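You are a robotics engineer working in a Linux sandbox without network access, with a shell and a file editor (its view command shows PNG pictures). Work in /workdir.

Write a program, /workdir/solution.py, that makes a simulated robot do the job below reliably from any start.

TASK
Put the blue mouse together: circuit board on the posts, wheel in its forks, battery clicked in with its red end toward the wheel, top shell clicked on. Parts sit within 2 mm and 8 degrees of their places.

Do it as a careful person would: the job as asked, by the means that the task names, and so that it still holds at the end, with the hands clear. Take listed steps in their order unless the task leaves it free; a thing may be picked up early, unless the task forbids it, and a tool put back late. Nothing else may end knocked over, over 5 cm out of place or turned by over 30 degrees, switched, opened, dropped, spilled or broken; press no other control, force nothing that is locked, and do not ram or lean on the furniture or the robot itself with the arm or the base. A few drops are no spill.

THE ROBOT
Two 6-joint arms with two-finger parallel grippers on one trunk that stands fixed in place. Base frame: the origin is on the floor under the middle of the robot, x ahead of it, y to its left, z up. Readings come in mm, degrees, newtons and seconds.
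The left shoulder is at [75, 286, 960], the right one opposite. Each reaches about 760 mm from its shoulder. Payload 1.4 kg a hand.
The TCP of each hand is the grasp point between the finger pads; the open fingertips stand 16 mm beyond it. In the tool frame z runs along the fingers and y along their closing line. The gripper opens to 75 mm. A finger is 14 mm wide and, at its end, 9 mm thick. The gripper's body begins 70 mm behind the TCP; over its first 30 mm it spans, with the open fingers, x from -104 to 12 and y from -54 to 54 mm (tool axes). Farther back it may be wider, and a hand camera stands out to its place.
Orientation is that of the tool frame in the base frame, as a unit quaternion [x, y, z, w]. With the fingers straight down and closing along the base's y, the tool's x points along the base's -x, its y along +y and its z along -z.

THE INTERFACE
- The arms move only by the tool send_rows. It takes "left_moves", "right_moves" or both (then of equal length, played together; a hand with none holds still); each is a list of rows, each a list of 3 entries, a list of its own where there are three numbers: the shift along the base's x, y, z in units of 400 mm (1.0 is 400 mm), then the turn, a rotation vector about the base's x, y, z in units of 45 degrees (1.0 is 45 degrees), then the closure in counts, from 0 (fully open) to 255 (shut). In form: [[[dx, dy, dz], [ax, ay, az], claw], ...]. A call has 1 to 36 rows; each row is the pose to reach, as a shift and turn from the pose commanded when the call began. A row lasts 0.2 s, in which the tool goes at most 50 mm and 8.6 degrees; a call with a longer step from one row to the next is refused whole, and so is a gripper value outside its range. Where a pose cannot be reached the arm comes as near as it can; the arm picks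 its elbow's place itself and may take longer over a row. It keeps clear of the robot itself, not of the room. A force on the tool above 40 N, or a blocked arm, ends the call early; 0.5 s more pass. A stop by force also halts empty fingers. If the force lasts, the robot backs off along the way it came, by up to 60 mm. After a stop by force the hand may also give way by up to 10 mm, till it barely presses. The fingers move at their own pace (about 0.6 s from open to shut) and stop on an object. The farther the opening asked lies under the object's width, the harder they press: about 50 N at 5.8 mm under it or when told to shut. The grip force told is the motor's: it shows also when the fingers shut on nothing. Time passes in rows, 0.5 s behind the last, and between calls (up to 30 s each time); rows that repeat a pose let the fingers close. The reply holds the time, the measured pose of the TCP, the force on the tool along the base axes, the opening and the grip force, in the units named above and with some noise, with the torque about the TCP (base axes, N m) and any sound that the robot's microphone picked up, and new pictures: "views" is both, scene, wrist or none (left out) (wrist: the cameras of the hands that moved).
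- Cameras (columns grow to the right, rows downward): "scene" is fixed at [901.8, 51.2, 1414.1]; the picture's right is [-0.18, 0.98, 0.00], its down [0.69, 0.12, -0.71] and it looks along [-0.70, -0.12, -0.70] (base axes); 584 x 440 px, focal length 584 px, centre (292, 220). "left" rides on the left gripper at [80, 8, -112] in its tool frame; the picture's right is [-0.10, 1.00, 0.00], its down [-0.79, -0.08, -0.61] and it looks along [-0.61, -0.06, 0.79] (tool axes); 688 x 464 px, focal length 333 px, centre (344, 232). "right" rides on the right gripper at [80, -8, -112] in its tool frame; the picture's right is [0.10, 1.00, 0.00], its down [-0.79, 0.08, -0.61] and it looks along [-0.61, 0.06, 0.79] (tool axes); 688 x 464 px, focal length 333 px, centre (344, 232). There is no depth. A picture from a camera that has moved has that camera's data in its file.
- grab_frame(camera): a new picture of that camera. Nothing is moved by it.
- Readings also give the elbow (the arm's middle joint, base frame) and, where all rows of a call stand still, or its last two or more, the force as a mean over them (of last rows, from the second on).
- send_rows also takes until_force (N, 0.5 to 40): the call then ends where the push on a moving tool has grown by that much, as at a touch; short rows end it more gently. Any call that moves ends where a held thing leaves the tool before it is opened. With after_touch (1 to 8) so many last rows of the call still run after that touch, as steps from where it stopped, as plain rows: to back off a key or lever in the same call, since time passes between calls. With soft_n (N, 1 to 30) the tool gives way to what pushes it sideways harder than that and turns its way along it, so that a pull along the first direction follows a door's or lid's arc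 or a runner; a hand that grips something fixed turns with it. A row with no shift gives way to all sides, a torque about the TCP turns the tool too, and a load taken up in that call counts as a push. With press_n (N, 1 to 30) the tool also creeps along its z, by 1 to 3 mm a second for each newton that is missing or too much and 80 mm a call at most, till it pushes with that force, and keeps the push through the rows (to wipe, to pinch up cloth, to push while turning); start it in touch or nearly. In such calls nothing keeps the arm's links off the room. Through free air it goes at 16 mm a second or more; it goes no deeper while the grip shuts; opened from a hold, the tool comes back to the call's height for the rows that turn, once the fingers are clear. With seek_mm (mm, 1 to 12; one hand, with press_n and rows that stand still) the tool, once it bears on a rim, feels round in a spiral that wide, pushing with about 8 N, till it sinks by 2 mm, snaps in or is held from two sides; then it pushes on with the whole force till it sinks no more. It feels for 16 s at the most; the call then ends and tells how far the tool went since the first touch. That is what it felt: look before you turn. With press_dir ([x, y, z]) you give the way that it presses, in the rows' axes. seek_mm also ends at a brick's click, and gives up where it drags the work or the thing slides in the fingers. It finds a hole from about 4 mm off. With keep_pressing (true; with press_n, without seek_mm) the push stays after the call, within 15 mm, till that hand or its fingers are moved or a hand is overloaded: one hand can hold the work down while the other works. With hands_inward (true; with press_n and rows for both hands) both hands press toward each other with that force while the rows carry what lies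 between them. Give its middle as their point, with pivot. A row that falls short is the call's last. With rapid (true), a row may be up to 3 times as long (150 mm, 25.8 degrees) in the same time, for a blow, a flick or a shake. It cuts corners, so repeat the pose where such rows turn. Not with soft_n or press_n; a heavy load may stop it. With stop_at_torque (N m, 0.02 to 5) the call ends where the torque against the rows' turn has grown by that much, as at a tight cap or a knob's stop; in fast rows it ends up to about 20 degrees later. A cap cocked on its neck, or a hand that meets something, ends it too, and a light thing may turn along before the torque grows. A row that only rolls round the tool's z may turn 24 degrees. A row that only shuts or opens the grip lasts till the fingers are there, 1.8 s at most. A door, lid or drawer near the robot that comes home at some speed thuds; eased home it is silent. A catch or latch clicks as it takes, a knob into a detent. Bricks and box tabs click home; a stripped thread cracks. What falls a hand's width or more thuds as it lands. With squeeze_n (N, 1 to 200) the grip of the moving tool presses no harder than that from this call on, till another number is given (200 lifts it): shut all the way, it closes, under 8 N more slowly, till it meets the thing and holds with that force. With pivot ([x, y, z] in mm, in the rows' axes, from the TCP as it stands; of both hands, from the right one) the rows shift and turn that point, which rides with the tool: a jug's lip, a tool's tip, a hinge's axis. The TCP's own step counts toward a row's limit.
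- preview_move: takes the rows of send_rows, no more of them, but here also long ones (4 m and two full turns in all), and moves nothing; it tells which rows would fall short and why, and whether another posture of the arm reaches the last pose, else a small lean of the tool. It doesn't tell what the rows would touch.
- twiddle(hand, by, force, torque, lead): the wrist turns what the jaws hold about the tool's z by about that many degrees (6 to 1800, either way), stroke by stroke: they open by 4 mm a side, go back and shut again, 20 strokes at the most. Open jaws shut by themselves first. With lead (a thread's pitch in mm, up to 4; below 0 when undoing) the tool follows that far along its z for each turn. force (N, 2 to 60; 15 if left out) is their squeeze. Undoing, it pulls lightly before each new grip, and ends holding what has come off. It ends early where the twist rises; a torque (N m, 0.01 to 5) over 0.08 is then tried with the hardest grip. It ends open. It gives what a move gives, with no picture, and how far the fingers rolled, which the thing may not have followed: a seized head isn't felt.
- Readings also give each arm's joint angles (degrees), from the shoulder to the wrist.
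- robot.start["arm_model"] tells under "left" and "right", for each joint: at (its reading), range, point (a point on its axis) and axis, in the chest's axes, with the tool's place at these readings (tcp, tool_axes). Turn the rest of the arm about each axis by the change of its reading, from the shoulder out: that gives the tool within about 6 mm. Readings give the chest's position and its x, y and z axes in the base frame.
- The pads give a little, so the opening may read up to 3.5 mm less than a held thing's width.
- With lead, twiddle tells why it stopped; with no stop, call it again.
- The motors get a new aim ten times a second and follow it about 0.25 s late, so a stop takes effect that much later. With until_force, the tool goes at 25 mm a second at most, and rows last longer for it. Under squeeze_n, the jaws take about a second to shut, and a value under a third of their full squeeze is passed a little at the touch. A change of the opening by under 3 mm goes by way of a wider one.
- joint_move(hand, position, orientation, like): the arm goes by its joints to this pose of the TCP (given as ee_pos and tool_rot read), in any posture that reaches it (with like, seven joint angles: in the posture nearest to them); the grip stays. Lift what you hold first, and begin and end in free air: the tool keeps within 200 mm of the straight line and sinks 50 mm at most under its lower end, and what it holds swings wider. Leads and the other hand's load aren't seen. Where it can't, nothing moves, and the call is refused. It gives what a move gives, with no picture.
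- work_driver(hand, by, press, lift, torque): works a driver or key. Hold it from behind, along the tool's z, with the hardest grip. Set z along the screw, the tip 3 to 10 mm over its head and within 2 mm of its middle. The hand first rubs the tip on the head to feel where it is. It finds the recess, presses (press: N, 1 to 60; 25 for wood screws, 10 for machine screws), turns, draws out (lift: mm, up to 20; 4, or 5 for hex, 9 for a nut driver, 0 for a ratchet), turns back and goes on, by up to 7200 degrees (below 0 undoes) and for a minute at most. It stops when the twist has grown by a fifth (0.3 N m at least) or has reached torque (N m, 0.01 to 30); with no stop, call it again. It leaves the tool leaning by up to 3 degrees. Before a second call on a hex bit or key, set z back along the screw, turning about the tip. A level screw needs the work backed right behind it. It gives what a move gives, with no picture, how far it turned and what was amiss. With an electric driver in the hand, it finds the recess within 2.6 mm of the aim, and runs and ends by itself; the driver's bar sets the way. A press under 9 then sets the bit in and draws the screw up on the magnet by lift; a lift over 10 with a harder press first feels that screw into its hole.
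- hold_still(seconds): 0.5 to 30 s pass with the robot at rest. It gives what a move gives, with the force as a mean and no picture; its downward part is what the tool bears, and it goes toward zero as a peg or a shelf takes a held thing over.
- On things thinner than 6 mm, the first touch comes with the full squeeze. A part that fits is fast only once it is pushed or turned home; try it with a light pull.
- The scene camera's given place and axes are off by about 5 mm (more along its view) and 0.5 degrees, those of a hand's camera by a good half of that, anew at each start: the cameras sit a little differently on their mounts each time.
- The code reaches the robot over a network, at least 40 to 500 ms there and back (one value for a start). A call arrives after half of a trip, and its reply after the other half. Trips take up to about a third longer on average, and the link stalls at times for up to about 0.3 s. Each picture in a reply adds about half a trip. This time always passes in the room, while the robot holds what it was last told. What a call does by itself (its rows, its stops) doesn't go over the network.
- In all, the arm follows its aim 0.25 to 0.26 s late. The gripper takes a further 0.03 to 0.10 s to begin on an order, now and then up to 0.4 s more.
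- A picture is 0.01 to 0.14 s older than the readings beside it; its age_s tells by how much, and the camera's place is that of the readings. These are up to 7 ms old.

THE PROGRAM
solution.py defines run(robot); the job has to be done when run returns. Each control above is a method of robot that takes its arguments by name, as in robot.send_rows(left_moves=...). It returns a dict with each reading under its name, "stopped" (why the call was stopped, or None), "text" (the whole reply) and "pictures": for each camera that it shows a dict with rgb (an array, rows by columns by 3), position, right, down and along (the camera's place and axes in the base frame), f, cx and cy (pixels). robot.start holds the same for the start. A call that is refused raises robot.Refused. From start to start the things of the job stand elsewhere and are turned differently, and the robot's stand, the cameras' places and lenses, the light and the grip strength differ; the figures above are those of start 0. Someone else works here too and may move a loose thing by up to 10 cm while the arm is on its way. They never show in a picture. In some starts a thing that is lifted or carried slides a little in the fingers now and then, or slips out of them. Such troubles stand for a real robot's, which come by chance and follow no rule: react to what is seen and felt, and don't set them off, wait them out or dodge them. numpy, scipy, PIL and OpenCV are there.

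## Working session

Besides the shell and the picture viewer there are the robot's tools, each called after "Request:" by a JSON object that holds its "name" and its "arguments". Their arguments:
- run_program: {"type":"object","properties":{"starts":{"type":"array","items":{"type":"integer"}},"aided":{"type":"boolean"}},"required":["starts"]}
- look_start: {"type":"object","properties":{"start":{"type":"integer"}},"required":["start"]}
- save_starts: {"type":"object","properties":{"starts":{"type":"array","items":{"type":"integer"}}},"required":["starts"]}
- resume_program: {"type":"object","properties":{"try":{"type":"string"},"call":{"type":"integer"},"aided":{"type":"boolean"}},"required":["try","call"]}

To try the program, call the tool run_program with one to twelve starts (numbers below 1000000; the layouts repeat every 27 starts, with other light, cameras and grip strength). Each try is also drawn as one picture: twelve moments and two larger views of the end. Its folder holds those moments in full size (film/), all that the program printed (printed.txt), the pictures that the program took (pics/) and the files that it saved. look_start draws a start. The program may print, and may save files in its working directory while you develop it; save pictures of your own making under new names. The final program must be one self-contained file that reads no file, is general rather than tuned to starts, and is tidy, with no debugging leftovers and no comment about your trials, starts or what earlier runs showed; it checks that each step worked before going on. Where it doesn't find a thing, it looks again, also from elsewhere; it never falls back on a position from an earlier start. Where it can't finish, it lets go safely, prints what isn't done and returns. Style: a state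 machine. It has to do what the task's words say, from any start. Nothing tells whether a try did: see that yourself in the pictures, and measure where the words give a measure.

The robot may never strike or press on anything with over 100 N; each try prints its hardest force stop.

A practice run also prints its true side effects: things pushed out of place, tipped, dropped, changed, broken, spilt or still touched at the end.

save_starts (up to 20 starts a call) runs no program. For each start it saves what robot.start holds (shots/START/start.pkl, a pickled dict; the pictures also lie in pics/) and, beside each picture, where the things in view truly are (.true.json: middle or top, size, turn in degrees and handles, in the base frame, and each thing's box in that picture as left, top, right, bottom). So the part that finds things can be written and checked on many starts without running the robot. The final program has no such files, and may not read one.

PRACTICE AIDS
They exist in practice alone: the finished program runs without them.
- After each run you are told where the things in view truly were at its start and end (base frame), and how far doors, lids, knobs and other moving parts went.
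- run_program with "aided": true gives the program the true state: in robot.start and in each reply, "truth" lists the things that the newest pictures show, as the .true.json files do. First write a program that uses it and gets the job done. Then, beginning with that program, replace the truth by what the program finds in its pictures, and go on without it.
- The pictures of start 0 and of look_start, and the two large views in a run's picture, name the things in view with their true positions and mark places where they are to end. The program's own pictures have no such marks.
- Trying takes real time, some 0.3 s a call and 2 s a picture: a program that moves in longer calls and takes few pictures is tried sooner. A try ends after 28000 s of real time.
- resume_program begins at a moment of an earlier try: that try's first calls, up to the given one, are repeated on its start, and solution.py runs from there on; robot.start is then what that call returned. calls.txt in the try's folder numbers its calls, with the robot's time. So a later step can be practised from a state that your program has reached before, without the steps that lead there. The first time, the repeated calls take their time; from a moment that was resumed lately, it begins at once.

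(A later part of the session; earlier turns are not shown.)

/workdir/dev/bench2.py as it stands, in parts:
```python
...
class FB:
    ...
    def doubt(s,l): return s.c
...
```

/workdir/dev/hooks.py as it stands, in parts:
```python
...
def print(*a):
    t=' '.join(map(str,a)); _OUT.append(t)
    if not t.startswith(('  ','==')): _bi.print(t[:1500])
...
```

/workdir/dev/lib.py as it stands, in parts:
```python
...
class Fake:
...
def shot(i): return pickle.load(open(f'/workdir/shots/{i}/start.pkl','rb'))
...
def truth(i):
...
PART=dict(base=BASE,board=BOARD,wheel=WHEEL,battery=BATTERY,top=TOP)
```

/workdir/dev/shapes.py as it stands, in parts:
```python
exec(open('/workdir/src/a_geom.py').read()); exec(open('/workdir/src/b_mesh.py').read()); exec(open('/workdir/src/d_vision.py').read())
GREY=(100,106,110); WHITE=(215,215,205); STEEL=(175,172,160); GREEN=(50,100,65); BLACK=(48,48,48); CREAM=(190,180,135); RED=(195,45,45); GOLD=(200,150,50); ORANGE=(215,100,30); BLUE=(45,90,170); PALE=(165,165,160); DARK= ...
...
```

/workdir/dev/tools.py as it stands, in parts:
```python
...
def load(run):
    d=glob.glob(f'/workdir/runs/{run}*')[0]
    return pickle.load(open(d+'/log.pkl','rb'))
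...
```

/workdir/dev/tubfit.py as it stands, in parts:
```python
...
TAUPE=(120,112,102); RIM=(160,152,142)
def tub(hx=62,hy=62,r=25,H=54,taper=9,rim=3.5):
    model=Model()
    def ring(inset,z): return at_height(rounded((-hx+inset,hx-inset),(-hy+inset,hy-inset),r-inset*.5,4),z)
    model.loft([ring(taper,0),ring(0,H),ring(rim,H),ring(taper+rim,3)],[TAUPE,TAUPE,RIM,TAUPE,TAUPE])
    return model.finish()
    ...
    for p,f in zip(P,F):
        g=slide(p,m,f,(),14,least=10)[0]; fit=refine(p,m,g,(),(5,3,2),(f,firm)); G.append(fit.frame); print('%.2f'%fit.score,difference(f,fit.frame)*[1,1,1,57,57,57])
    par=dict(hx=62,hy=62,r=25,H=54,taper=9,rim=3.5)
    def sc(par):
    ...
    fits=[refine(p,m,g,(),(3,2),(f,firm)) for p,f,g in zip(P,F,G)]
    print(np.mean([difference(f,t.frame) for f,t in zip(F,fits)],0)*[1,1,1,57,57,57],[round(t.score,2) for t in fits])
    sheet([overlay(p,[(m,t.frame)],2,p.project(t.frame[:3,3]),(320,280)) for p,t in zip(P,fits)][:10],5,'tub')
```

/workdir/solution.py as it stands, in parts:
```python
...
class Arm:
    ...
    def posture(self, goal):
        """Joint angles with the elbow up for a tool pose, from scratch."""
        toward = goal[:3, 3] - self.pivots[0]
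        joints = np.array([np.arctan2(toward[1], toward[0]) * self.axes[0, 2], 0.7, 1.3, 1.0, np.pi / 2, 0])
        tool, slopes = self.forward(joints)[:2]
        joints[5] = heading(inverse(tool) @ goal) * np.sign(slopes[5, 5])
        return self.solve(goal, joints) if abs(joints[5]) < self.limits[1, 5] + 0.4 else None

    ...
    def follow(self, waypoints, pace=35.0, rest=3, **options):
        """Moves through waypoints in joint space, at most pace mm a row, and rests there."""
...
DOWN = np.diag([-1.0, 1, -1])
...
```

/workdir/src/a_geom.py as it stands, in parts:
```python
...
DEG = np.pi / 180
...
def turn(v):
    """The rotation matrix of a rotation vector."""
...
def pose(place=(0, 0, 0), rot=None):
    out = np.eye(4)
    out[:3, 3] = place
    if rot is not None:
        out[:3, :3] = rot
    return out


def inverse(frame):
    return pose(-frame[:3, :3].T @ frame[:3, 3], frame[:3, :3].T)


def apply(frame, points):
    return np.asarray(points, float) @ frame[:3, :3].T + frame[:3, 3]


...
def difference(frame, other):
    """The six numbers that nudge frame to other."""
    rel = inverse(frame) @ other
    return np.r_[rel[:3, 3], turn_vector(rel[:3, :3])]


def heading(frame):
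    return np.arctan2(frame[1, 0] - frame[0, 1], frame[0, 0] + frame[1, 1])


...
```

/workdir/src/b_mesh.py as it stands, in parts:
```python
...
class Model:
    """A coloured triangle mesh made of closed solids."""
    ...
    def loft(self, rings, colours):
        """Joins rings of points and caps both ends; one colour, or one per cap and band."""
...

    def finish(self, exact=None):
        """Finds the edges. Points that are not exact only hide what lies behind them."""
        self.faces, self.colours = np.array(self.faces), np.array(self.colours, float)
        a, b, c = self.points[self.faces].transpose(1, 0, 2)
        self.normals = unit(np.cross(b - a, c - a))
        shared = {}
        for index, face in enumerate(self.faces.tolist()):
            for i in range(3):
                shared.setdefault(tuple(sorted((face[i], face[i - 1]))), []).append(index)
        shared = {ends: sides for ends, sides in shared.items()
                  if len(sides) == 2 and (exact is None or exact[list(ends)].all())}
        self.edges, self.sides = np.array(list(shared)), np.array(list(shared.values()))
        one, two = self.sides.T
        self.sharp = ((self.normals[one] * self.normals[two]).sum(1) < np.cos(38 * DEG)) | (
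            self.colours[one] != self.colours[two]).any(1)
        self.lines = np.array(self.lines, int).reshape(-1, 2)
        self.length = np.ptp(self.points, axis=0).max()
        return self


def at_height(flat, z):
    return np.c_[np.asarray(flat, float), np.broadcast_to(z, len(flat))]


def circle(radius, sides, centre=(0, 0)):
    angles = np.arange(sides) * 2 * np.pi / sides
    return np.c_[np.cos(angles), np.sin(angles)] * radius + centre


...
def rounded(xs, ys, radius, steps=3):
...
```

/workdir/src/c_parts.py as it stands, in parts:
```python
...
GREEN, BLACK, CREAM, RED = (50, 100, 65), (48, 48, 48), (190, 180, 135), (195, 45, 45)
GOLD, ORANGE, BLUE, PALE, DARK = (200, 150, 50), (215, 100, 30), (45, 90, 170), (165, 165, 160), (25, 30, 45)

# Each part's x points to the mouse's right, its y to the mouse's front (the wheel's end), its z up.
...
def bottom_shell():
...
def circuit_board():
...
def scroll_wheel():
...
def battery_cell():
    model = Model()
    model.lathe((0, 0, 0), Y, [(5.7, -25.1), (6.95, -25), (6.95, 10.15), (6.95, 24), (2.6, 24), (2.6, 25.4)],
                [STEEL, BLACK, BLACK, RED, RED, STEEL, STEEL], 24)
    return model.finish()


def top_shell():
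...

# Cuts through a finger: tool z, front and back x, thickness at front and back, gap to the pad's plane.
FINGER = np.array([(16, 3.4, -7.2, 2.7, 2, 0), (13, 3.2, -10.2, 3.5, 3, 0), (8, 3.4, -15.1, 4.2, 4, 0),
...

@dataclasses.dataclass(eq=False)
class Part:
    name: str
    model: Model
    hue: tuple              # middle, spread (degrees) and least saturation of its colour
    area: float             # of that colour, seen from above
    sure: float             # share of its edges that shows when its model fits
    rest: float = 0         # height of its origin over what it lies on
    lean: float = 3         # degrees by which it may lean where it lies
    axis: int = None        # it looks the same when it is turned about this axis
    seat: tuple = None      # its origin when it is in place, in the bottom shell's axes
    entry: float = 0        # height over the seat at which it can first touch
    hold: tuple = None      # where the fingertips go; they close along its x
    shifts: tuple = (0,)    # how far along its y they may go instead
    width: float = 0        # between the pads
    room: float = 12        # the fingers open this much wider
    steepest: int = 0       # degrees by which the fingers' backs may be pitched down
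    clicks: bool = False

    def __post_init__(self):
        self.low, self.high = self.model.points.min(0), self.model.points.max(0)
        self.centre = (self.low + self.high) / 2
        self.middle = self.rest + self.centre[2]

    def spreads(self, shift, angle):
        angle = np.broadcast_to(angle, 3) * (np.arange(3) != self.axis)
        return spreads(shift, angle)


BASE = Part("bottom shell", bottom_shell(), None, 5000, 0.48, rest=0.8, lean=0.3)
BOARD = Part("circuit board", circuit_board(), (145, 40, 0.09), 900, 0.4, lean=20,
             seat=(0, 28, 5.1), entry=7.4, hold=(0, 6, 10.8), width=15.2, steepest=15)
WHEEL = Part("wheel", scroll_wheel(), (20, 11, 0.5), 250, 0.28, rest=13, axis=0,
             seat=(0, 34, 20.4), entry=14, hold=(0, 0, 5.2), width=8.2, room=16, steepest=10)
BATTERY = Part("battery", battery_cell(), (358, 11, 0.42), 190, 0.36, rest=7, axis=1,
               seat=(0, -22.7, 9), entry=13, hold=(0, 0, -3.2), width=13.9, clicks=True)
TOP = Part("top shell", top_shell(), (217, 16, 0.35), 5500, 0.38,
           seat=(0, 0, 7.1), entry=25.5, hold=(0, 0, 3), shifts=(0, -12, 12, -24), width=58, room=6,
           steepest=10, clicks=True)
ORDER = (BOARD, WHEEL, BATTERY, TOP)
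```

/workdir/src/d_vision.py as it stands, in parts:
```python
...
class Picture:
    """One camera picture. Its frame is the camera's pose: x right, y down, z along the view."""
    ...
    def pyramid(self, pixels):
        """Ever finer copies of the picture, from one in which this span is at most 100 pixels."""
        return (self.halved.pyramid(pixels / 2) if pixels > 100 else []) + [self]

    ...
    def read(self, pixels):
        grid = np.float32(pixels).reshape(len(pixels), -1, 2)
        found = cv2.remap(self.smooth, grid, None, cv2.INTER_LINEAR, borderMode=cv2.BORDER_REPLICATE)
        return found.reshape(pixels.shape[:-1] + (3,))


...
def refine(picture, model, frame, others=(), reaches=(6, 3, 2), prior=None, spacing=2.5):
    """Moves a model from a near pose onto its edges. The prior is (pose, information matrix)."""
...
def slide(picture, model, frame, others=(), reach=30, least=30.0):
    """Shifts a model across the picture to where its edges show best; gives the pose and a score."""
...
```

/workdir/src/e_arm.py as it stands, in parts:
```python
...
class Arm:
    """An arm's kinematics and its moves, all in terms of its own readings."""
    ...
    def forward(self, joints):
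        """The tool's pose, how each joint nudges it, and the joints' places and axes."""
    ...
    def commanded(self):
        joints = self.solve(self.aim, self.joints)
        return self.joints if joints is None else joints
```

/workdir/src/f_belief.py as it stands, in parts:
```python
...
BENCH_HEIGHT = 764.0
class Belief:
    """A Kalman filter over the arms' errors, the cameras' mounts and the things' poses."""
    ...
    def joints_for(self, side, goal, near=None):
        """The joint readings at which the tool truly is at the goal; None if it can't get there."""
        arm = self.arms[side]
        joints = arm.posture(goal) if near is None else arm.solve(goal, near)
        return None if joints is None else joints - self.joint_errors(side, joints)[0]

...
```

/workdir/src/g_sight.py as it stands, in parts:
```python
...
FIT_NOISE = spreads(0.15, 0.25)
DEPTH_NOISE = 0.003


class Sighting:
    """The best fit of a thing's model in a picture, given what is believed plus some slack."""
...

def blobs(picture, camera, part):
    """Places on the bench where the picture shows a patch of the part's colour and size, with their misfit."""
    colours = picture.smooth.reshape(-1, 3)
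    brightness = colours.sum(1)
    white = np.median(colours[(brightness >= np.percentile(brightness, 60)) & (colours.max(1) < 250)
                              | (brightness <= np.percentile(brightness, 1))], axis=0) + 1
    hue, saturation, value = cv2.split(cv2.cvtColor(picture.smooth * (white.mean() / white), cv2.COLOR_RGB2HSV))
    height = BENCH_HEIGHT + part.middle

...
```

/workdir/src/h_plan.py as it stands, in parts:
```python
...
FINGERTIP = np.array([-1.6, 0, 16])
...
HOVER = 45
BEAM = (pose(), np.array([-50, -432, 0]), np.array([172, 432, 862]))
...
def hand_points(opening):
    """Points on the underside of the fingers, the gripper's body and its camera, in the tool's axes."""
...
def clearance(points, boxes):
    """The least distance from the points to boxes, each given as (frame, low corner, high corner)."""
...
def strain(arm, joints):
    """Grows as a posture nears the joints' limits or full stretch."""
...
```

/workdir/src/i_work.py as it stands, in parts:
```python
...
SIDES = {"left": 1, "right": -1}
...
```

View /workdir/view/tub.png

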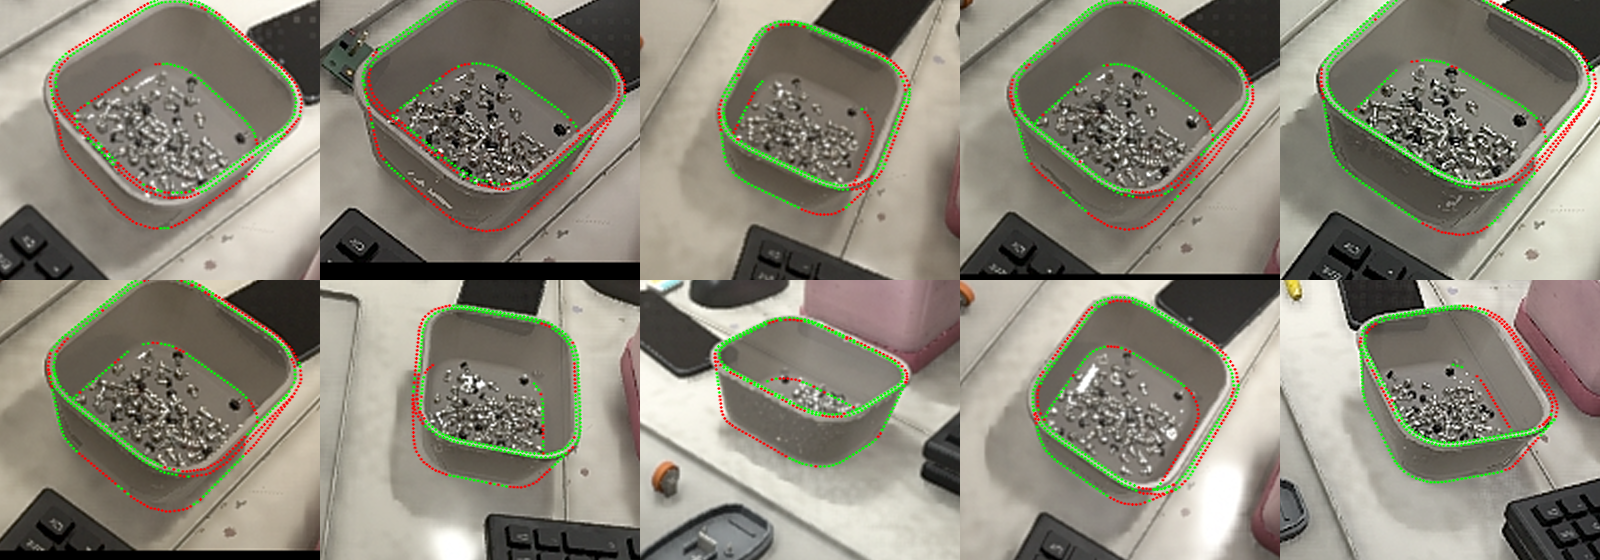

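```bash
cd /workdir/dev && python3 - <<'E'
s=open('tubfit.py').read()
s=s.replace("def tub(hx=62,hy=62,r=25,H=54,taper=9,rim=3.5)","def tub(hx=68,hy=62,r=4.5,H=54,taper=11,rim=3.5)")
s=s.replace("    def ring(inset,z): return at_height(rounded((-hx+inset,hx-inset),(-hy+inset,hy-inset),r-inset*.5,4),z)","    c=circle(1,32); c=c/(np.abs(c)**r).sum(1,keepdims=True)**(1/r)\n    def ring(inset,z): return at_height(c*(hx-inset,hy-inset),z)")
s=s.replace("par=dict(hx=62,hy=62,r=25,H=54,taper=9,rim=3.5)","par=dict(hx=68,hy=62,r=4.5,H=54,taper=11,rim=3.5)").replace("r=3,H=3","r=.4,H=3")
s=s.replace("g=slide(p,m,f,(),14,least=10)[0]; fit=refine(p,m,g,(),(5,3,2),(f,firm)); G.append(fit.frame); print('%.2f'%fit.score,difference(f,fit.frame)*[1,1,1,57,57,57])",
"fit=max((refine(p,m,slide(p,m,pose(f[:3,3]*k,f[:3,:3]),(),14,least=10)[0],(),(5,3,2),(f,firm)) for k in (.97,1,1.03)),key=lambda t:t.score); G.append(fit.frame)")
s=s.replace("    print(np.mean([","    print(np.std([difference(f,t.frame) for f,t in zip(F,fits)],0)*[1,1,1,57,57,57],np.mean([")
open('tubfit.py','w').write(s)
E
python3 tubfit.py
```

```text
0.557990840332352 {'hx': 71.0, 'hy': 59.0, 'r': 4.9, 'H': 54, 'taper': 11, 'rim': 3.5}
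0.566544788786525 {'hx': 70.25, 'hy': 59.0, 'r': 4.9, 'H': 54, 'taper': 11, 'rim': 3.5}
0.5688402956027013 {'hx': 70.25, 'hy': 59.0, 'r': 4.9, 'H': 54, 'taper': 11, 'rim': 3.7333333333333334}
[4.6  6.14 4.33 0.87 0.47 1.12] [-7.6   0.46 -5.42  0.18  0.07  0.03] [0.54, 0.53, 0.53, 0.57, 0.57, 0.55, 0.62, 0.54, 0.45, 0.66, 0.59, 0.53, 0.55, 0.73]
```

View /workdir/view/tub.png

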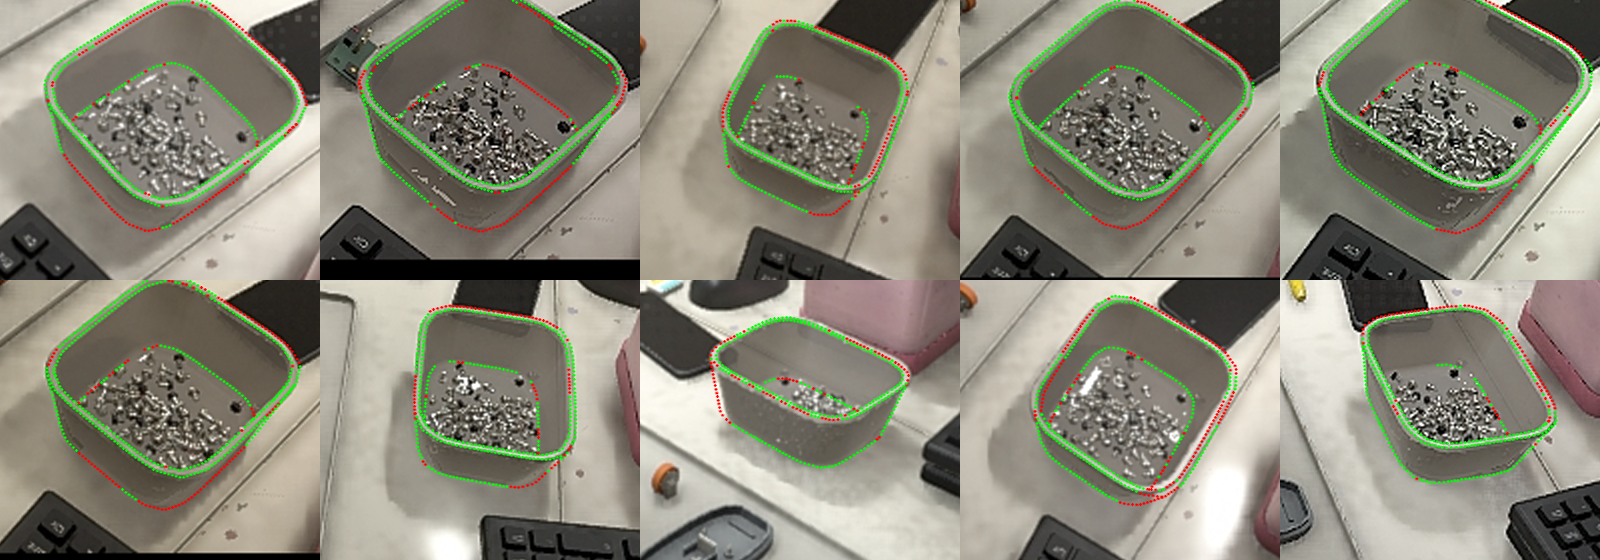

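```bash
cd /workdir && python3 - <<'E'
s=open('src/b_mesh.py').read()
s=s.replace('''    def finish(self, exact=None):''','''    def include(self, other, place):
        first = len(self.points)
        self.faces += list(other.faces + first)
        self.colours += list(other.colours)
        self.lines += list(other.lines + first)
        self.points = np.vstack([self.points, other.points + place])

    def finish(self, exact=None):''')
open('src/b_mesh.py','w').write(s)

s=open('src/c_parts.py').read()
s=s.replace('''GOLD, ORANGE, BLUE, PALE, DARK = (200, 150, 50), (215, 100, 30), (45, 90, 170), (165, 165, 160), (25, 30, 45)
''','''GOLD, ORANGE, BLUE, PALE = (200, 150, 50), (215, 100, 30), (45, 90, 170), (165, 165, 160)
DARK, TAUPE, SAND = (25, 30, 45), (120, 112, 102), (160, 152, 142)
''')
s=s.replace('''# Cuts through a finger''','''def screw_tub():
    model = Model()
    outline = circle(1, 32)
    outline /= (np.abs(outline) ** 5).sum(1, keepdims=True) ** (1 / 5)
    model.loft([at_height(outline * (69.7 - inset, 58.5 - inset), z)
                for inset, z in ((11, 0), (0, 53), (3.7, 53), (14.7, 3))], [TAUPE, TAUPE, SAND, TAUPE, TAUPE])
    return model.finish()


# Cuts through a finger''')
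s=s[:s.index("@dataclasses.dataclass(eq=False)")]+'''@dataclasses.dataclass
class Hold:
    """A place on a part for the fingertips."""
    point: tuple
    width: float            # between the pads
    room: float             # the fingers open this much wider
    give: float             # they may stop this much higher
    across: int = 0         # the part's axis along which they close
    cost: float = 0


@dataclasses.dataclass(eq=False)
class Part:
    name: str
    model: Model
    hue: tuple = None       # middle, spread (degrees) and least saturation of its colour
    area: float = 0         # of that colour, seen from above
    patch: tuple = None     # the middle of that colour
    rest: float = 0         # height of its origin over the bench when it lies there
    lean: float = 3         # degrees by which it may lean as it lies
    axis: int = None        # it looks the same when it is turned about this axis
    seat: tuple = None      # its origin when it is in place, in the bottom shell's axes
    entry: float = 0        # height over the seat at which it can first touch
    holds: tuple = ()
    steepest: int = 0       # degrees by which the fingers' backs may be pitched down
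    clicks: bool = False

    def __post_init__(self):
        self.low, self.high = self.model.points.min(0), self.model.points.max(0)
        self.centre = (self.low + self.high) / 2
        self.patch = self.centre if self.patch is None else np.array(self.patch)
        self.corners = np.array(list(itertools.product(*zip(self.low, self.high))))

    def spreads(self, shift, angle):
        return spreads(shift, np.broadcast_to(angle, 3) * (np.arange(3) != self.axis))


TUB = Part("tub of screws", screw_tub(), patch=(0, 0, 6), rest=-4, lean=0.3)
BASE = Part("bottom shell", bottom_shell(), area=5000, rest=0.8, lean=0.3)
BOARD = Part("circuit board", circuit_board(), (145, 40, 0.09), 900, lean=20, seat=(0, 28, 5.1), entry=7.4,
             holds=(Hold((0, 6, 10.8), 15.2, 12, 2.5), Hold((0, 6, 8), 10, 13, 3.5, across=1, cost=0.7)), steepest=15)
WHEEL = Part("wheel", scroll_wheel(), (20, 11, 0.5), 250, rest=13, axis=0, seat=(0, 34, 20.4), entry=14,
             holds=(Hold((0, 0, 5.2), 8.2, 16, 2.5),), steepest=10)
BATTERY = Part("battery", battery_cell(), (358, 11, 0.42), 190, (0, 17, 0), rest=7, axis=1, seat=(0, -22.7, 9),
               entry=13, holds=(Hold((0, 0, -3.2), 13.9, 11, 2.5),), clicks=True)
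TOP = Part("top shell", top_shell(), (217, 16, 0.35), 5500, seat=(0, 0, 7.1), entry=25.5,
           holds=tuple(Hold((0, y, 3), 58, 7, 10, cost=(y / 14) ** 2) for y in (0, -12, 12, -24)),
           steepest=10, clicks=True)
ORDER = (BOARD, WHEEL, BATTERY, TOP)


@functools.cache
def assembled(parts):
    """The bottom shell with these parts in place, as one model."""
    model = Model()
    model.include(BASE.model, 0)
    for part in parts:
        model.include(part.model, part.seat)
    return model.finish()


'''
open('src/c_parts.py','w').write(s)

s=open('src/g_sight.py').read()
s=s[:s.index("def blobs(")]+'''def colour_mask(picture, part, disc):
    """Where the picture has the part's colour; disc makes a round kernel that is so many mm wide."""
    colours = picture.smooth.reshape(-1, 3)
    brightness = colours.sum(1)
    white = np.median(colours[(brightness >= np.percentile(brightness, 60)) & (colours.max(1) < 250)
                              | (brightness <= np.percentile(brightness, 1))], axis=0) + 1
    hue, saturation, value = cv2.split(cv2.cvtColor(picture.smooth * (white.mean() / white), cv2.COLOR_RGB2HSV))
    if part is BASE:
        around = cv2.morphologyEx(value, cv2.MORPH_CLOSE, np.ones_like(disc(70)))
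        mask = cv2.morphologyEx(np.uint8((value < 0.72 * around) & (saturation < 0.4)), cv2.MORPH_CLOSE, disc(8))
        return cv2.morphologyEx(mask, cv2.MORPH_OPEN, disc(22))
    middle, spread, least = part.hue
    mask = (np.abs((hue - middle + 180) % 360 - 180) < spread) & (saturation * value > 6) & (saturation > least)
    return cv2.morphologyEx(np.uint8(mask), cv2.MORPH_CLOSE, disc(9))


def blobs(picture, camera, part):
    """Places on the bench where the picture shows something like the part, each with its misfit."""
    height = BENCH_HEIGHT + part.rest + part.patch[2]

    def on_bench(pixel):
        ray = camera[:3, :3] @ picture.ray(pixel)
        depth = (height - camera[2, 3]) / min(ray[2], -0.1)
        return camera[:3, 3] + depth * ray, depth / picture.focal

    def disc(width):
        return cv2.getStructuringElement(cv2.MORPH_ELLIPSE, (int(width / on_bench(picture.centre)[1] / 2) * 2 + 1,) * 2)

    if part is TUB:
        specks = cv2.morphologyEx(picture.smooth.min(2), cv2.MORPH_TOPHAT, disc(8))
        glitter = cv2.GaussianBlur(specks, (0, 0), len(disc(14)))
        rows, columns = np.nonzero((glitter == cv2.dilate(glitter, np.ones_like(disc(80)))) & (glitter > 1))
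        found = [(np.log(glitter.max() / glitter[v, u]), on_bench((u, v))[0]) for u, v in zip(columns, rows)]
    else:
        _, _, stats, centres = cv2.connectedComponentsWithStats(colour_mask(picture, part, disc))
        found = [(abs(np.log(area * scale ** 2 / part.area)), place)
                 for area, (place, scale) in zip(stats[1:, cv2.CC_STAT_AREA], map(on_bench, centres[1:]))]
    return [(misfit, place) for misfit, place in found if misfit < 1.9 and 150 < place[0] < 720 and abs(place[1]) < 600]


def recognise(picture, camera, part, model, place, lean, others=()):
    """Tries the part's model at a place in every heading, and leaning if it may; gives the best fit."""
    view = inverse(camera)
    depth = apply(view, place)[2]
    levels = picture.pyramid(1.5 * model.length * picture.focal / depth)
    reach = int(max(16, 0.22 * model.length) * levels[0].focal / depth) + 2
    firmness = np.linalg.inv(spreads(10, (lean / 2 + 3, lean / 2 + 3, 10)))
    best = None
    for leans in ([(0, 0)], circle(22 * DEG, 6))[:1 + (lean > 10)]:
        starts = [view @ pose(place, turn(np.r_[axis, 0]) @ turn(yaw * Z)) @ pose(-part.patch)
                  for axis in leans for yaw in np.arange(0, 360, 12) * DEG]
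        tries = [slide(levels[0], model, start, others, reach, 10 if part is TUB else 30) for start in starts]
        for start, _ in sorted(tries, key=lambda found: -found[1])[:5]:
            frame, reaches = start, (5, 3, 2)
            for level in levels:
                fit = refine(level, model, frame, others, reaches, (start, firmness))
                frame, reaches = fit.frame, (3, 2)
            best = fit if best is None or fit.score > best.score else best
        if best.score > CLEAR:
            break
    return best


'''
s=s.replace('''DEPTH_NOISE = 0.003
''','''DEPTH_NOISE = 0.003
# Shares of a model's edges: enough where the thing is expected, enough anywhere, and beyond doubt.
PLAUSIBLE, SURE, CLEAR = 0.32, 0.41, 0.55
''')
open('src/g_sight.py','w').write(s)
E
cd dev && cat > t8.py <<'E'
from lib import *
import time,sys
for i in range(int(sys.argv[1]),27,2):
    pic=Picture(shot(i)['pictures']['scene']); T=truth(i); t0=time.time()
    c=sorted(blobs(pic,pic.frame,TUB),key=lambda b:b[0]+np.linalg.norm(b[1]-T['base'][:3,3])/300); out='%2d'%i
    for m,pl in c[:3]:
        f=recognise(pic,pic.frame,TUB,TUB.model,pl,.3); d=(inverse(T['tub'])@pic.frame@f.frame)[:3,3]
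        out+=' | m%.1f d%3.0f %.2f %s'%(m,np.linalg.norm(pl-T['tub'][:3,3]),f.score,d.round() if np.linalg.norm(d)<40 else '-')
    print(out,'%.0fs'%(time.time()-t0),flush=True)
E
(python3 t8.py 0 > b0.txt & python3 t8.py 1 > b1.txt; wait); sort -n b0.txt b1.txt
```

```text
 0 | m0.1 d 22 0.54 [-1.  5.  0.] | m1.1 d195 0.28 - | m0.0 d186 0.46 - 2s
 1 | m0.0 d 23 0.33 [ 3. 15. -4.] | m1.4 d159 0.17 - | m1.2 d111 0.12 - 2s
 2 | m0.0 d 18 0.55 [-8.  1.  5.] | m0.6 d343 0.13 - | m1.2 d239 0.22 - 2s
 3 | m0.0 d 26 0.61 [2. 6. 1.] | m1.4 d196 0.27 - | m0.3 d171 0.38 - 1s
 4 | m0.0 d 15 0.59 [-4.  4. -4.] | m1.1 d202 0.25 - | m0.3 d186 0.39 - 1s
 5 | m0.3 d 23 0.54 [13.  1.  3.] | m1.0 d 96 0.33 - | m1.5 d204 0.21 - 2s
 6 | m0.0 d 15 0.58 [-1. -0. -8.] | m1.0 d196 0.28 - | m0.4 d352 0.23 - 2s
 7 | m0.0 d  9 0.62 [ -5.   3. -11.] | m1.2 d202 0.31 - | m1.2 d205 0.28 - 1s
 8 | m0.0 d 18 0.58 [-11.   5.  -3.] | m1.3 d195 0.24 - | m1.4 d298 0.19 - 2s
 9 | m0.0 d 15 0.59 [-4. -2.  7.] | m0.8 d306 0.15 - | m1.0 d252 0.20 - 2s
10 | m0.0 d  8 0.56 [-0. -6.  0.] | m0.4 d165 0.44 - | m0.4 d248 0.16 - 2s
11 | m0.0 d 12 0.72 [ -4.   3. -11.] | m1.2 d198 0.23 - | m0.9 d354 0.16 - 2s
12 | m0.0 d 16 0.56 [-12.   6.  -7.] | m1.3 d194 0.19 - | m1.3 d233 0.28 - 2s
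13 | m0.0 d 20 0.53 [ 4. -2. -4.] | m1.2 d201 0.24 - | m1.2 d205 0.21 - 2s
14 | m0.6 d227 0.26 - | m0.1 d 38 0.51 [-12.  18.  -2.] | m0.4 d396 0.08 - 2s
15 | m0.0 d  8 0.55 [-3. -0.  1.] | m1.4 d201 0.31 - | m0.2 d264 0.13 - 2s
16 | m0.0 d 36 0.62 [-5. -4.  2.] | m1.1 d253 0.15 - | m0.1 d230 0.38 - 1s
17 | m0.0 d  6 0.58 [ -6.   1. -11.] | m0.6 d372 0.25 - | m0.5 d247 0.23 - 2s
18 | m0.0 d 16 0.64 [ -7.   8. -14.] | m1.3 d194 0.25 - | m1.1 d408 0.15 - 1s
19 | m0.3 d 19 0.66 [-21.   2.  -5.] | m1.0 d217 0.24 - | m1.3 d240 0.26 - 1s
20 | m0.0 d 15 0.64 [-13.   1.  -3.] | m1.4 d193 0.25 - | m0.3 d200 0.39 - 2s
21 | m0.0 d 17 0.49 [16. -7. 16.] | m1.3 d218 0.27 - | m1.0 d222 0.27 - 1s
22 | m0.0 d 10 0.56 [ -4. -10.   1.] | m1.4 d207 0.23 - | m1.6 d218 0.30 - 1s
23 | m0.0 d  9 0.68 [-8. -5. 11.] | m1.3 d210 0.29 - | m1.3 d240 0.27 - 1s
24 | m0.0 d 11 0.50 [-2.  2.  5.] | m1.2 d195 0.18 - | m1.3 d242 0.23 - 1s
25 | m0.0 d  6 0.47 [ -3. -11.   1.] | m0.7 d108 0.17 - | m1.5 d163 0.21 - 2s
26 | m0.0 d 33 0.76 [  5. -13.  -3.] | m1.1 d207 0.21 - | m0.8 d370 0.18 - 2s
```

```bash
cd /workdir && python3 - <<'E'
s=open('src/h_plan.py').read()
s=s[:s.index("@dataclasses.dataclass\nclass Grasp")]+'''@dataclasses.dataclass
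class Grasp:
    """A way to hold a part: facing tells at which of its ends the camera is; the angles are in degrees."""
    part: Part
    hold: Hold
    side: str
    facing: int
    pitch: float
    lean: float

    @property
    def kind(self):
        return self.hold.point, self.side, self.facing

    @property
    def oddness(self):
        return (self.pitch / 18) ** 2 + (self.lean / 5) ** 2 + self.hold.cost + 0.5 * (self.facing > 0)

    @property
    def opening(self):
        return self.hold.width + self.hold.room

    def tool(self, held=False):
        """The tool's pose in the part's axes. Once held, a part with flat sides lies square to the pads."""
        lean = (0 if held and self.part.axis != 1 else self.lean) * DEG
        rot = turn(self.hold.across * np.pi / 2 * Z) @ turn(lean * Y) @ np.c_[self.facing * Y, self.facing * X, -Z]
        rise = 7 * abs(np.sin(self.pitch * DEG)) + (self.hold.width / 2 + 6) * abs(np.sin(lean))
        return pose(self.hold.point + rise * Z, rot @ turn(self.pitch * DEG * Y)) @ pose(-FINGERTIP)


class Planner:
    """Weighs the grasps for a part; those of a kind that has failed cost more."""

    def __init__(self, belief, part, failed):
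        self.belief, self.failed = belief, failed
        choices = itertools.product(part.holds, belief.arms, (-1, 1), range(-35, part.steepest + 1, 5),
                                    (0, -4, 4, -8, 8))
        self.grasps = sorted((Grasp(part, *choice) for choice in choices), key=self.cost)

    def cost(self, grasp):
        return grasp.oddness + 2 * self.failed.count(grasp.kind)

    def awkwardness(self, grasp, frame, boxes, held):
        """How awkward it is to have the hand on the part at this pose, and above it; infinite if impossible."""
        belief, hand = self.belief, hand_points(grasp.opening)
        arm, tool = belief.arms[grasp.side], frame @ grasp.tool(held)
        points = apply(tool, hand)
        gap = min(clearance(points, boxes), points[hand[:, 2] < 0, 2].min() - belief["bench"][2, 3] - 6)
        if gap < 0:
            return np.inf
        joints = belief.joints_for(grasp.side, tool)
        cost = strain(arm, joints)
        if np.isfinite(cost):
            cost += strain(arm, belief.joints_for(grasp.side, pose(HOVER * Z) @ tool, joints))
        return cost / 2 + (max(10 - gap, 0) / 4) ** 2

    def direct(self, source, around_source, seat, around_seat):
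        """The cost of the easiest way from one pose to the other, and its grasp."""
        least, best, at_seat = np.inf, None, {}
        for grasp in itertools.takewhile(lambda grasp: self.cost(grasp) < least, self.grasps):
            key = grasp.side, grasp.tool(held=True).tobytes()
            if key not in at_seat:
                at_seat[key] = self.awkwardness(grasp, seat, around_seat, held=True)
            cost = self.cost(grasp) + at_seat[key]
            if cost < least:
                cost += self.awkwardness(grasp, source, around_source, held=False)
            if cost < least:
                least, best = cost, grasp
        return least, best

    def shortlist(self, frame, boxes, held):
        """The easiest grasp of each kind at a pose, with its cost."""
        best = {}
        for grasp in self.grasps:
            least = best.get(grasp.kind, (np.inf,))[0]
            if self.cost(grasp) < least:
                cost = self.cost(grasp) + self.awkwardness(grasp, frame, boxes, held)
                if cost < least:
                    best[grasp.kind] = cost, grasp
        return sorted(best.values(), key=lambda choice: choice[0])[:4]

    def detour(self, firsts, seconds, spots, boxes):
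        """The easiest way with a change of grasp at one of these spots: its cost, first grasp and stopover."""
        best = np.inf, None, None
        for spot, yaw in itertools.product(spots, np.arange(0, 360, 20) * DEG):
            frame = pose(spot, turn(yaw * Z))
            after = min((cost + self.awkwardness(grasp, frame, boxes, False) for cost, grasp in seconds), default=99)
            for cost, grasp in firsts:
                if cost + after < best[0]:
                    total = cost + after + self.awkwardness(grasp, frame, boxes, True)
                    best = min(best, (total, grasp, frame), key=lambda way: way[0])
        return best


'''
open('src/h_plan.py','w').write(s)
E
cd dev && cat > t7.py <<'E'
from lib import *
import time,sys
for i in range(int(sys.argv[1]),27,2):
    s=shot(i); T=truth(i); arms={h:Arm(Fake(s),h) for h in ('left','right')}
    B=Belief(arms,np.eye(4),[])
    out='%2d'%i; t0=time.time()
    for n in ('board',):
        p=PART[n]
        boxes=[BEAM,(T['tub']@pose([-7,0,0]),TUB.low,TUB.high)]+[(T[m],PART[m].low,PART[m].high) for m in ('wheel','battery','top')[('board','wheel','battery','top').index(n):]]
        P=Planner(B,p,[]); seat=T['base']@pose(p.seat)
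        c,g=P.direct(T[n],boxes,seat,boxes)
        say=lambda g,c: ' %-5s a%d f%2d p%3d l%2d c%4.1f'%(g.side,g.hold.across,g.facing,g.pitch,g.lean,c) if g else ' NONE'
        out+=' | %-7s'%n+say(g,c)
        if c>6:
            c,g,f=P.detour(P.shortlist(T[n],boxes,False),P.shortlist(seat,boxes,True),apply(T['base'],[(-75,-30,0),(-120,-20,0),(-70,-40,0)]),boxes+[(T['base'],BASE.low,BASE.high)])
            out+=' detour'+say(g,c)+(' %s %.0f'%(apply(inverse(T['base']),f[:3,3]).round(),heading(f)/DEG) if g else '')
    print(out,'%.0fs'%(time.time()-t0))
E
(python3 t7.py 0 > b0.txt & python3 t7.py 1 > b1.txt; wait); sort -n b0.txt b1.txt; python3 - <<'E'
from lib import *
L=load('017_start15')
for n,name,k,r in L['log']:
    if n in (125,126): print(name,[k for k in r], r.get('heard'))
E
```

```text
 0 | board   right a1 f 1 p -5 l 8 c 4.2 3s
 1 | board   NONE detour left  a0 f-1 p  5 l 4 c 1.7 [-120.  -20.    0.] -40 11s
 2 | board   left  a1 f 1 p-35 l 4 c11.1 detour left  a1 f-1 p  5 l 0 c 0.9 [-120.  -20.    0.] -120 8s
 3 | board   left  a0 f-1 p  0 l 0 c 0.0 0s
 4 | board   left  a1 f 1 p  0 l 0 c 1.2 1s
 5 | board   left  a0 f 1 p  0 l 0 c 0.5 0s
 6 | board   left  a0 f 1 p  5 l 0 c 0.8 0s
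 7 | board   left  a0 f 1 p  0 l 0 c 0.5 0s
 8 | board   left  a0 f-1 p  0 l 0 c 0.1 0s
 9 | board   left  a0 f-1 p-15 l 0 c 0.8 1s
10 | board   left  a0 f-1 p  0 l 0 c 0.0 0s
11 | board   left  a0 f 1 p  0 l 0 c 0.5 0s
12 | board   right a0 f-1 p-15 l 0 c 0.7 0s
13 | board   right a0 f-1 p-15 l 0 c 0.7 0s
14 | board   right a1 f 1 p-20 l 0 c 3.3 2s
15 | board   left  a0 f-1 p  0 l 0 c 0.0 0s
16 | board   left  a0 f 1 p  0 l 0 c 0.5 0s
17 | board   left  a0 f-1 p  0 l 0 c 0.0 0s
18 | board   left  a0 f-1 p -5 l 0 c 0.1 0s
19 | board   left  a0 f-1 p  0 l 0 c 0.0 0s
20 | board   left  a0 f-1 p  0 l 0 c 0.0 0s
21 | board   left  a0 f-1 p  0 l 0 c 0.0 0s
22 | board   left  a1 f 1 p -5 l 0 c 1.3 1s
23 | board   right a1 f-1 p  0 l 0 c 2.0 1s
24 | board   left  a0 f-1 p  0 l 0 c 0.0 0s
25 | board   left  a0 f-1 p  0 l 0 c 0.0 0s
26 | board   right a1 f-1 p 10 l 0 c 1.3 1s
send_rows ['stopped', 'text', 'time_s', 'left_ee_pos', 'left_tool_rot', 'left_contact_force', 'left_mean force', 'left_ft_torque', 'left_opening', 'left_grasp_force', 'left_joint angles', 'left_elbow', 'right_ee_pos', 'right_tool_rot', 'right_contact_force', 'right_mean force', 'right_ft_torque', 'right_opening', 'right_grasp_force', 'right_joint angles', 'right_elbow', "left joints allow a turn about the tool's z of", 'chest position', 'chest axes', 'heard'] snap
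grab_frame ['stopped', 'text', 'taken'] None
```

```bash
cd /workdir/dev && python3 - <<'E'
from lib import *
L=load('017_start15')
for n,name,k,r in L['log']:
    if 107<=n<=130 and name=='send_rows': print(n,r['left_contact_force'],r.get('left_mean force'),repr(r.get('heard')))
print(r['text'][-600:] if name=='send_rows' else '')
E
```

```text
107 [1.1, -0.7, -0.2] [-0.62, 0.12, 0.13] None
108 [-0.1, -0.4, 0.1] [0.2, -0.26, -0.05] None
109 [-0.7, 1.0, 0.6] [-0.71, 0.85, 0.04] None
110 [-0.2, 1.6, 1.2] [-1.66, 1.5, -0.08] None
111 [-0.4, 0.0, 0.8] [0.37, -0.37, -0.05] None
112 [0.4, 1.1, 0.1] [0.75, -0.14, 0.04] None
113 [-0.2, 0.0, 0.6] [0.23, -0.71, 0.37] None
115 [0.2, -0.3, 0.5] [0.03, 0.14, 0.83] None
116 [-0.2, 0.5, 0.4] [0.13, -0.26, 0.7] None
117 [0.2, 0.0, 1.6] [-0.74, -0.02, 1.27] None
119 [0.7, -0.4, 3.1] [0.52, -0.16, 3.33] None
120 [-0.4, 0.7, 3.4] [0.12, 0.45, 3.72] None
121 [-0.2, 0.0, 3.7] [0.18, 0.91, 5.01] None
123 [0.8, 0.4, 5.3] [0.78, -0.08, 5.12] None
124 [0.5, -0.2, 4.4] [1.29, -0.37, 4.64] None
125 [0.2, -0.3, 4.2] [0.35, 0.01, 4.84] 'snap'
127 [0.8, -0.1, 6.1] [0.66, 0.76, 6.66] None
129 [0.0, 0.6, 1.4] [0.02, -0.02, 0.27] None
130 [0.4, 0.3, -0.4] [0.29, -0.24, -1.51] None
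: 0.0
left_joint angles: [-1.5, -7.7, 0.0, 112.0, 74.8, 88.1, -1.6]
left_elbow: [47.0, 300.2, 1222.0]
right_ee_pos: [241.6, -312.9, 984.1]
right_tool_rot: [0.036, 0.999, -0.003, -0.029]
right_contact_force: [1.7, -0.1, -0.5]
right_mean force: [1.12, 0.49, 0.86]
right_ft_torque: [-0.02, 0.0, 0.0]
right_opening: 64.5
right_grasp_force: 0.0
right_joint angles: [-3.7, -7.0, 0.0, 110.9, 79.4, 90.5, 0.4]
right_elbow: [46.6, -299.4, 1221.0]
right joints allow a turn about the tool's z of: [120.0, -130.0]
chest position: [0.0, 0.1, 959.9]
chest axes: [[1.0, 0.0, 0.0], [0.0, 1.0, 0.0], [0.0, 0.0, 1.0]]
```

```bash
cd /workdir/dev && cat > kfit.py <<'E'
from lib import *
for run in ('011','014','015','017_start15','017_start21'):
    L=load(run); arms={h:Arm(Fake(L['start']),h) for h in SIDES}; D={h:[] for h in SIDES}
    for n,name,k,r in L['log']:
        if name!='send_rows': continue
        for h,a in arms.items():
            rows=k.get(h+'_moves')
            if not rows: continue
            d,t,_=rows[-1]; a.aim=pose(a.aim[:3,3]+np.array(d)*400,turn(np.array(t)*45*DEG)@a.aim[:3,:3]); a.read(r)
            if r['stopped'] or 'out of reach' in r['text']: a.aim=a.forward(a.joints)[0]; continue
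            T,J=a.forward(a.joints)[:2]
            if np.linalg.norm(difference(T,a.aim)[:3])>30: a.aim=T; continue
            if h+'_mean force' not in r or np.abs(np.array(rows[0][0])-rows[-1][0]).max()>.02: continue
            dq=a.commanded()-a.joints
            A=-T[:3,:3]@np.linalg.inv(J).T[:3]*dq*1000
            D[h].append((A,np.array(r[h+'_mean force'])))
    for h,d in D.items():
        if len(d)<20: continue
        A=np.vstack([np.c_[a,np.eye(3)] for a,f in d]); F=np.hstack([f for a,f in d]); x=np.linalg.lstsq(A,F,rcond=None)[0]
        print(run,h,len(d),'K',x[:6].round(),'bias',x[6:],'res',(A@x-F).reshape(-1,3).std(0),'sd',F.reshape(-1,3).std(0))
E
python3 kfit.py
```

```text
011 left 40 K [  17.    6.    2.    2. -492.   -1.] bias [ 0.19 -0.05  0.34] res [1.34 0.94 0.47] sd [1.42 1.03 0.52]
014 left 68 K [  46.   42.  -32.   48. -401.   -6.] bias [0.21 0.   0.57] res [1.53 1.05 3.1 ] sd [1.3  1.13 4.6 ]
015 left 174 K [ 24.  41.  -5.  24. 173.   1.] bias [ 0.16 -0.03  0.04] res [1.07 0.46 0.84] sd [0.99 0.46 1.52]
017_start15 left 66 K [ -2.  28.   4.  30. 193.  11.] bias [-0.35  0.22 -0.12] res [0.86 0.54 0.91] sd [0.98 0.64 1.42]
017_start15 right 34 K [ -32.   43.   -4.   41. -231.   43.] bias [-0.32 -0.42 -0.44] res [1.44 1.31 0.74] sd [1.58 1.41 1.75]
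017_start21 left 53 K [ 10.  18. -14.  52.   8.   6.] bias [-0.19  0.29  0.11] res [1.69 1.02 0.98] sd [1.74 1.   2.18]
017_start21 right 31 K [  0.   3.  -2.  27. 203.  43.] bias [-1.73 -0.15  0.09] res [1.67 1.08 1.14] sd [1.71 1.03 1.41]
```

```bash
cd /workdir && cat > dev/ex9.py <<'E'
import pickle
np.set_printoptions(precision=2,suppress=True,linewidth=170)
def run(robot):
    arms={h:Arm(robot,h) for h in ('left','right')}; a=arms['left']
    arms['right'].follow([arms['right'].posture(pose((250,-310,980),DOWN))])
    SPOT=np.array(PLACE); a.claw=255; K=np.array([80,80,80,10,10,10])*1000.; LOG=[]
    for pitch in (0,-25):
        rot=turn(np.arctan2(*(SPOT-a.pivots[0])[1::-1])*Z)@DOWN@turn(pitch*DEG*Y)
        at=lambda h: a.posture(pose(SPOT+h*Z,rot)@pose(-FINGERTIP))
        a.follow([at(80),at(35)])
        for h in range(30,-40,-4):
            a.follow([at(h)],rest=2)
            if a.aim[2,3]-a.forward(a.joints)[0][2,3]<-7: break
        def note(tag,r):
            T=a.forward(a.joints)[0]; dq=a.commanded()-a.joints
            LOG.append((tag,pitch,a.joints.copy(),dq,np.array(r['left_mean force']),r['left_ft_torque']))
            print(tag,'tip',apply(T,FINGERTIP).round(1),'dq',dq/DEG,'F',r['left_mean force'],r['left_ft_torque'],r['stopped'] or '')
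        def push(F):
            T,J=a.forward(a.joints)[:2]; d=-F*T[2,:3]
            return a.follow([a.joints+J.T@np.r_[d,np.cross(FINGERTIP,d)]/K],rest=4)
        for F in (4,7,10,14): note('push%d'%F,push(F))
        q=a.commanded()
        for i,d in ((0,.7),(1,.8),(2,1.2),(3,3),(4,3),(5,3)):
            for s in (1,-1): note('j%d%+d'%(i,s),a.follow([q+np.eye(6)[i]*s*d*DEG],rest=4))
        for F in (14,20,26,0,0): note('push%d'%F,push(F))
        a.follow([at(60)])
    pickle.dump(dict(log=LOG,start=robot.start),open('log.pkl','wb'))
E
cd dev; P=$(python3 -c "
from lib import *
print(list(map(float,apply(truth(3)['base'],(-95,-30,0)).round())))"); echo $P; cd ..; cat src/[a-h]_*.py dev/ex9.py > solution.py; echo "PLACE=$P" >> solution.py
```

```text
[357.0, 96.0, 764.0]
```

Request:
{"name": "run_program", "arguments": {"starts": [3]}}

```text
start 3: the program ran to its end; ended at 108 s after 67 calls; force stops 0; side effects: none; picture: runs/018_start3/film.png
truly, at the start (base frame, mm): mouse circuit board middle [303.0, 67.0, 778.0], turned 133.0 degrees; orange scroll wheel middle [421.0, 124.0, 777.0], turned -45.0 degrees; mouse battery middle [496.0, -1.0, 771.0], turned -45.0 degrees; blue top shell middle [541.0, -46.0, 778.0], turned -45.0 degrees; mouse bottom shell middle [445.0, 49.0, 772.0], turned -45.0 degrees; shallow service tray middle [449.0, 46.0, 770.0], turned -45.0 degrees; yellow screwdriver middle [342.0, 340.0, 766.0], turned 129.0 degrees; screw tub middle [535.0, 226.0, 787.0], turned -45.0 degrees; 6 mm case screw middle [520.0, 239.0, 767.0], turned 91.0 degrees; 8 mm case screw middle [537.0, 221.0, 773.0], turned 155.0 degrees; smartphone middle [422.0, 360.0, 764.0], turned -55.0 degrees; bench drawer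 middle [428.0, 124.0, 661.0], slid to 0.0 (shut 0.0, open 300.0); 8 mm case screw middle [558.0, 238.0, 772.0], turned 159.0 degrees; 8 mm case screw middle [558.0, 251.0, 769.0], turned 107.0 degrees; green screwdriver middle [333.0, 492.0, 771.0], turned 43.0 degrees; memory stick middle [574.0, 380.0, 823.0], turned -130.0 degrees
truly, at the end (base frame, mm): mouse circuit board middle [302.0, 67.0, 777.0], turned 135.0 degrees; orange scroll wheel middle [421.0, 124.0, 777.0], turned -45.0 degrees; mouse battery middle [496.0, -1.0, 771.0], turned -45.0 degrees; blue top shell middle [541.0, -46.0, 778.0], turned -45.0 degrees; mouse bottom shell middle [445.0, 50.0, 772.0], turned -45.0 degrees; shallow service tray middle [449.0, 46.0, 770.0], turned -45.0 degrees; bench drawer middle [428.0, 124.0, 661.0], slid to 0.0 (shut 0.0, open 300.0); yellow screwdriver middle [342.0, 340.0, 766.0], turned 129.0 degrees; 6 mm case screw middle [520.0, 239.0, 767.0], turned 91.0 degrees; 8 mm case screw middle [537.0, 221.0, 773.0], turned 155.0 degrees; screw tub middle [535.0, 226.0, 787.0], turned -45.0 degrees; 8 mm case screw middle [558.0, 238.0, 772.0], turned 159.0 degrees; 8 mm case screw middle [558.0, 251.0, 769.0], turned 107.0 degrees; smartphone middle [422.0, 360.0, 764.0], turned -55.0 degrees; memory stick middle [574.0, 380.0, 823.0], turned -130.0 degrees; memory stick middle [604.0, 352.0, 827.0], turned 51.0 degrees
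truly, parts that move: bench drawer slides from 0 (shut) to 300 (open) mm: 0 at the start, 0 to 0 on the way, 0 at the end
.01] 
push0 tip [357.7  94.9 763.8] dq [-0.    0.08 -0.04 -0.05  0.   -0.  ] F [1.57, -0.62, 0.52] [0.0, -0.02, -0.01] 
push4 tip [357.6  96.  770.9] dq [-0.    1.01  0.76  1.37 -0.06 -0.02] F [0.8, -0.77, 3.48] [0.03, 0.03, 0.0] 
push7 tip [357.2  96.1 770.4] dq [0.15 1.61 1.25 2.72 0.33 0.07] F [-0.17, -0.22, 6.26] [0.01, 0.04, 0.0] 
push10 tip [356.6  96.4 769.6] dq [ 0.09  2.32  1.76  3.86  0.22 -0.2 ] F [-0.41, -0.16, 8.79] [0.01, 0.0, 0.02] 
push14 tip [355.5  97.1 768.7] dq [-0.03  3.31  2.36  5.38  0.08 -0.04] F [0.51, -1.16, 12.34] [0.02, 0.03, 0.01] 
j0+1 tip [354.   95.1 768.8] dq [0.31 3.31 2.41 5.27 0.16 0.05] F [0.92, -0.28, 13.21] [-0.03, 0.06, -0.03] 
j0-1 tip [355.4  97.6 768.8] dq [-0.64  3.33  2.38  5.22  0.12 -0.12] F [-0.56, -1.44, 13.08] [0.01, -0.04, 0.02] 
j1+1 tip [355.1  96.7 768.2] dq [-0.11  3.98  2.43  5.32  0.07 -0.16] F [-0.06, -0.13, 16.11] [0.03, 0.04, 0.0] 
j1-1 tip [355.2  96.8 769. ] dq [-0.03  2.6   2.31  5.37  0.18 -0.08] F [0.52, -0.99, 10.47] [-0.02, -0.03, 0.0] 
j2+1 tip [354.6  97.1 768.6] dq [-0.06  3.5   3.16  5.75  0.12 -0.2 ] F [1.1, -1.56, 16.43] [0.05, 0.05, 0.02] 
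j2-1 tip [355.5  96.2 768.8] dq [-0.08  3.04  1.79  4.59  0.17 -0.16] F [-0.37, -0.04, 11.68] [0.01, -0.03, -0.01] 
j3+1 tip [354.3  97.2 768.6] dq [-0.01  3.12  2.87  7.39  0.26 -0.14] F [3.08, -2.48, 11.89] [0.03, -0.03, -0.05] 
j3-1 tip [355.9  95.8 769.2] dq [-0.14  3.49  2.02  3.06  0.11 -0.14] F [-0.64, 0.33, 15.66] [0.08, 0.08, 0.02] 
j4+1 tip [355.3  97.7 768.7] dq [-0.73  3.42  2.14  5.56  1.42 -0.65] F [-0.68, -0.7, 13.85] [-0.08, 0.05, -0.05] 
j4-1 tip [354.1  94.7 769. ] dq [ 0.22  3.41  2.21  5.6  -1.61 -0.11] F [0.38, 0.76, 15.29] [0.08, -0.04, 0.03] 
j5+1 tip [354.3  96.1 768.6] dq [0.16 3.37 2.21 5.47 0.3  0.38] F [0.64, 0.46, 13.17] [-0.02, 0.02, -0.07] 
j5-1 tip [354.4  96.2 768.6] dq [-0.07  3.35  2.27  5.41  0.93 -0.83] F [-0.08, -0.48, 13.09] [-0.04, 0.04, -0.01] 
push14 tip [354.4  95.7 768.7] dq [-0.06  3.5   2.17  5.76  0.2  -0.09] F [1.36, -0.67, 14.25] [0.02, 0.06, 0.03] 
push20 tip [352.6  96.6 767.5] dq [-0.11  4.7   3.43  7.48  0.16 -0.01] F [1.0, -0.58, 18.23] [-0.02, 0.05, 0.02] 
push26 tip [349.   97.4 764.3] dq [-0.2   5.94  4.08  9.9   0.29 -0.14] F [1.45, -0.58, 22.98] [-0.04, -0.05, 0.01] 
push0 tip [356.6  94.7 771. ] dq [ 0.11  0.71  0.52  0.32 -0.43  0.04] F [-0.2, 0.81, 4.24] [0.04, 0.0, -0.01] 
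push0 tip [357.2  94.9 771.5] dq [ 0.    0.09 -0.    0.02 -0.13  0.07] F [-0.28, 0.47, 0.64] [-0.02, -0.02, 0.02]
```

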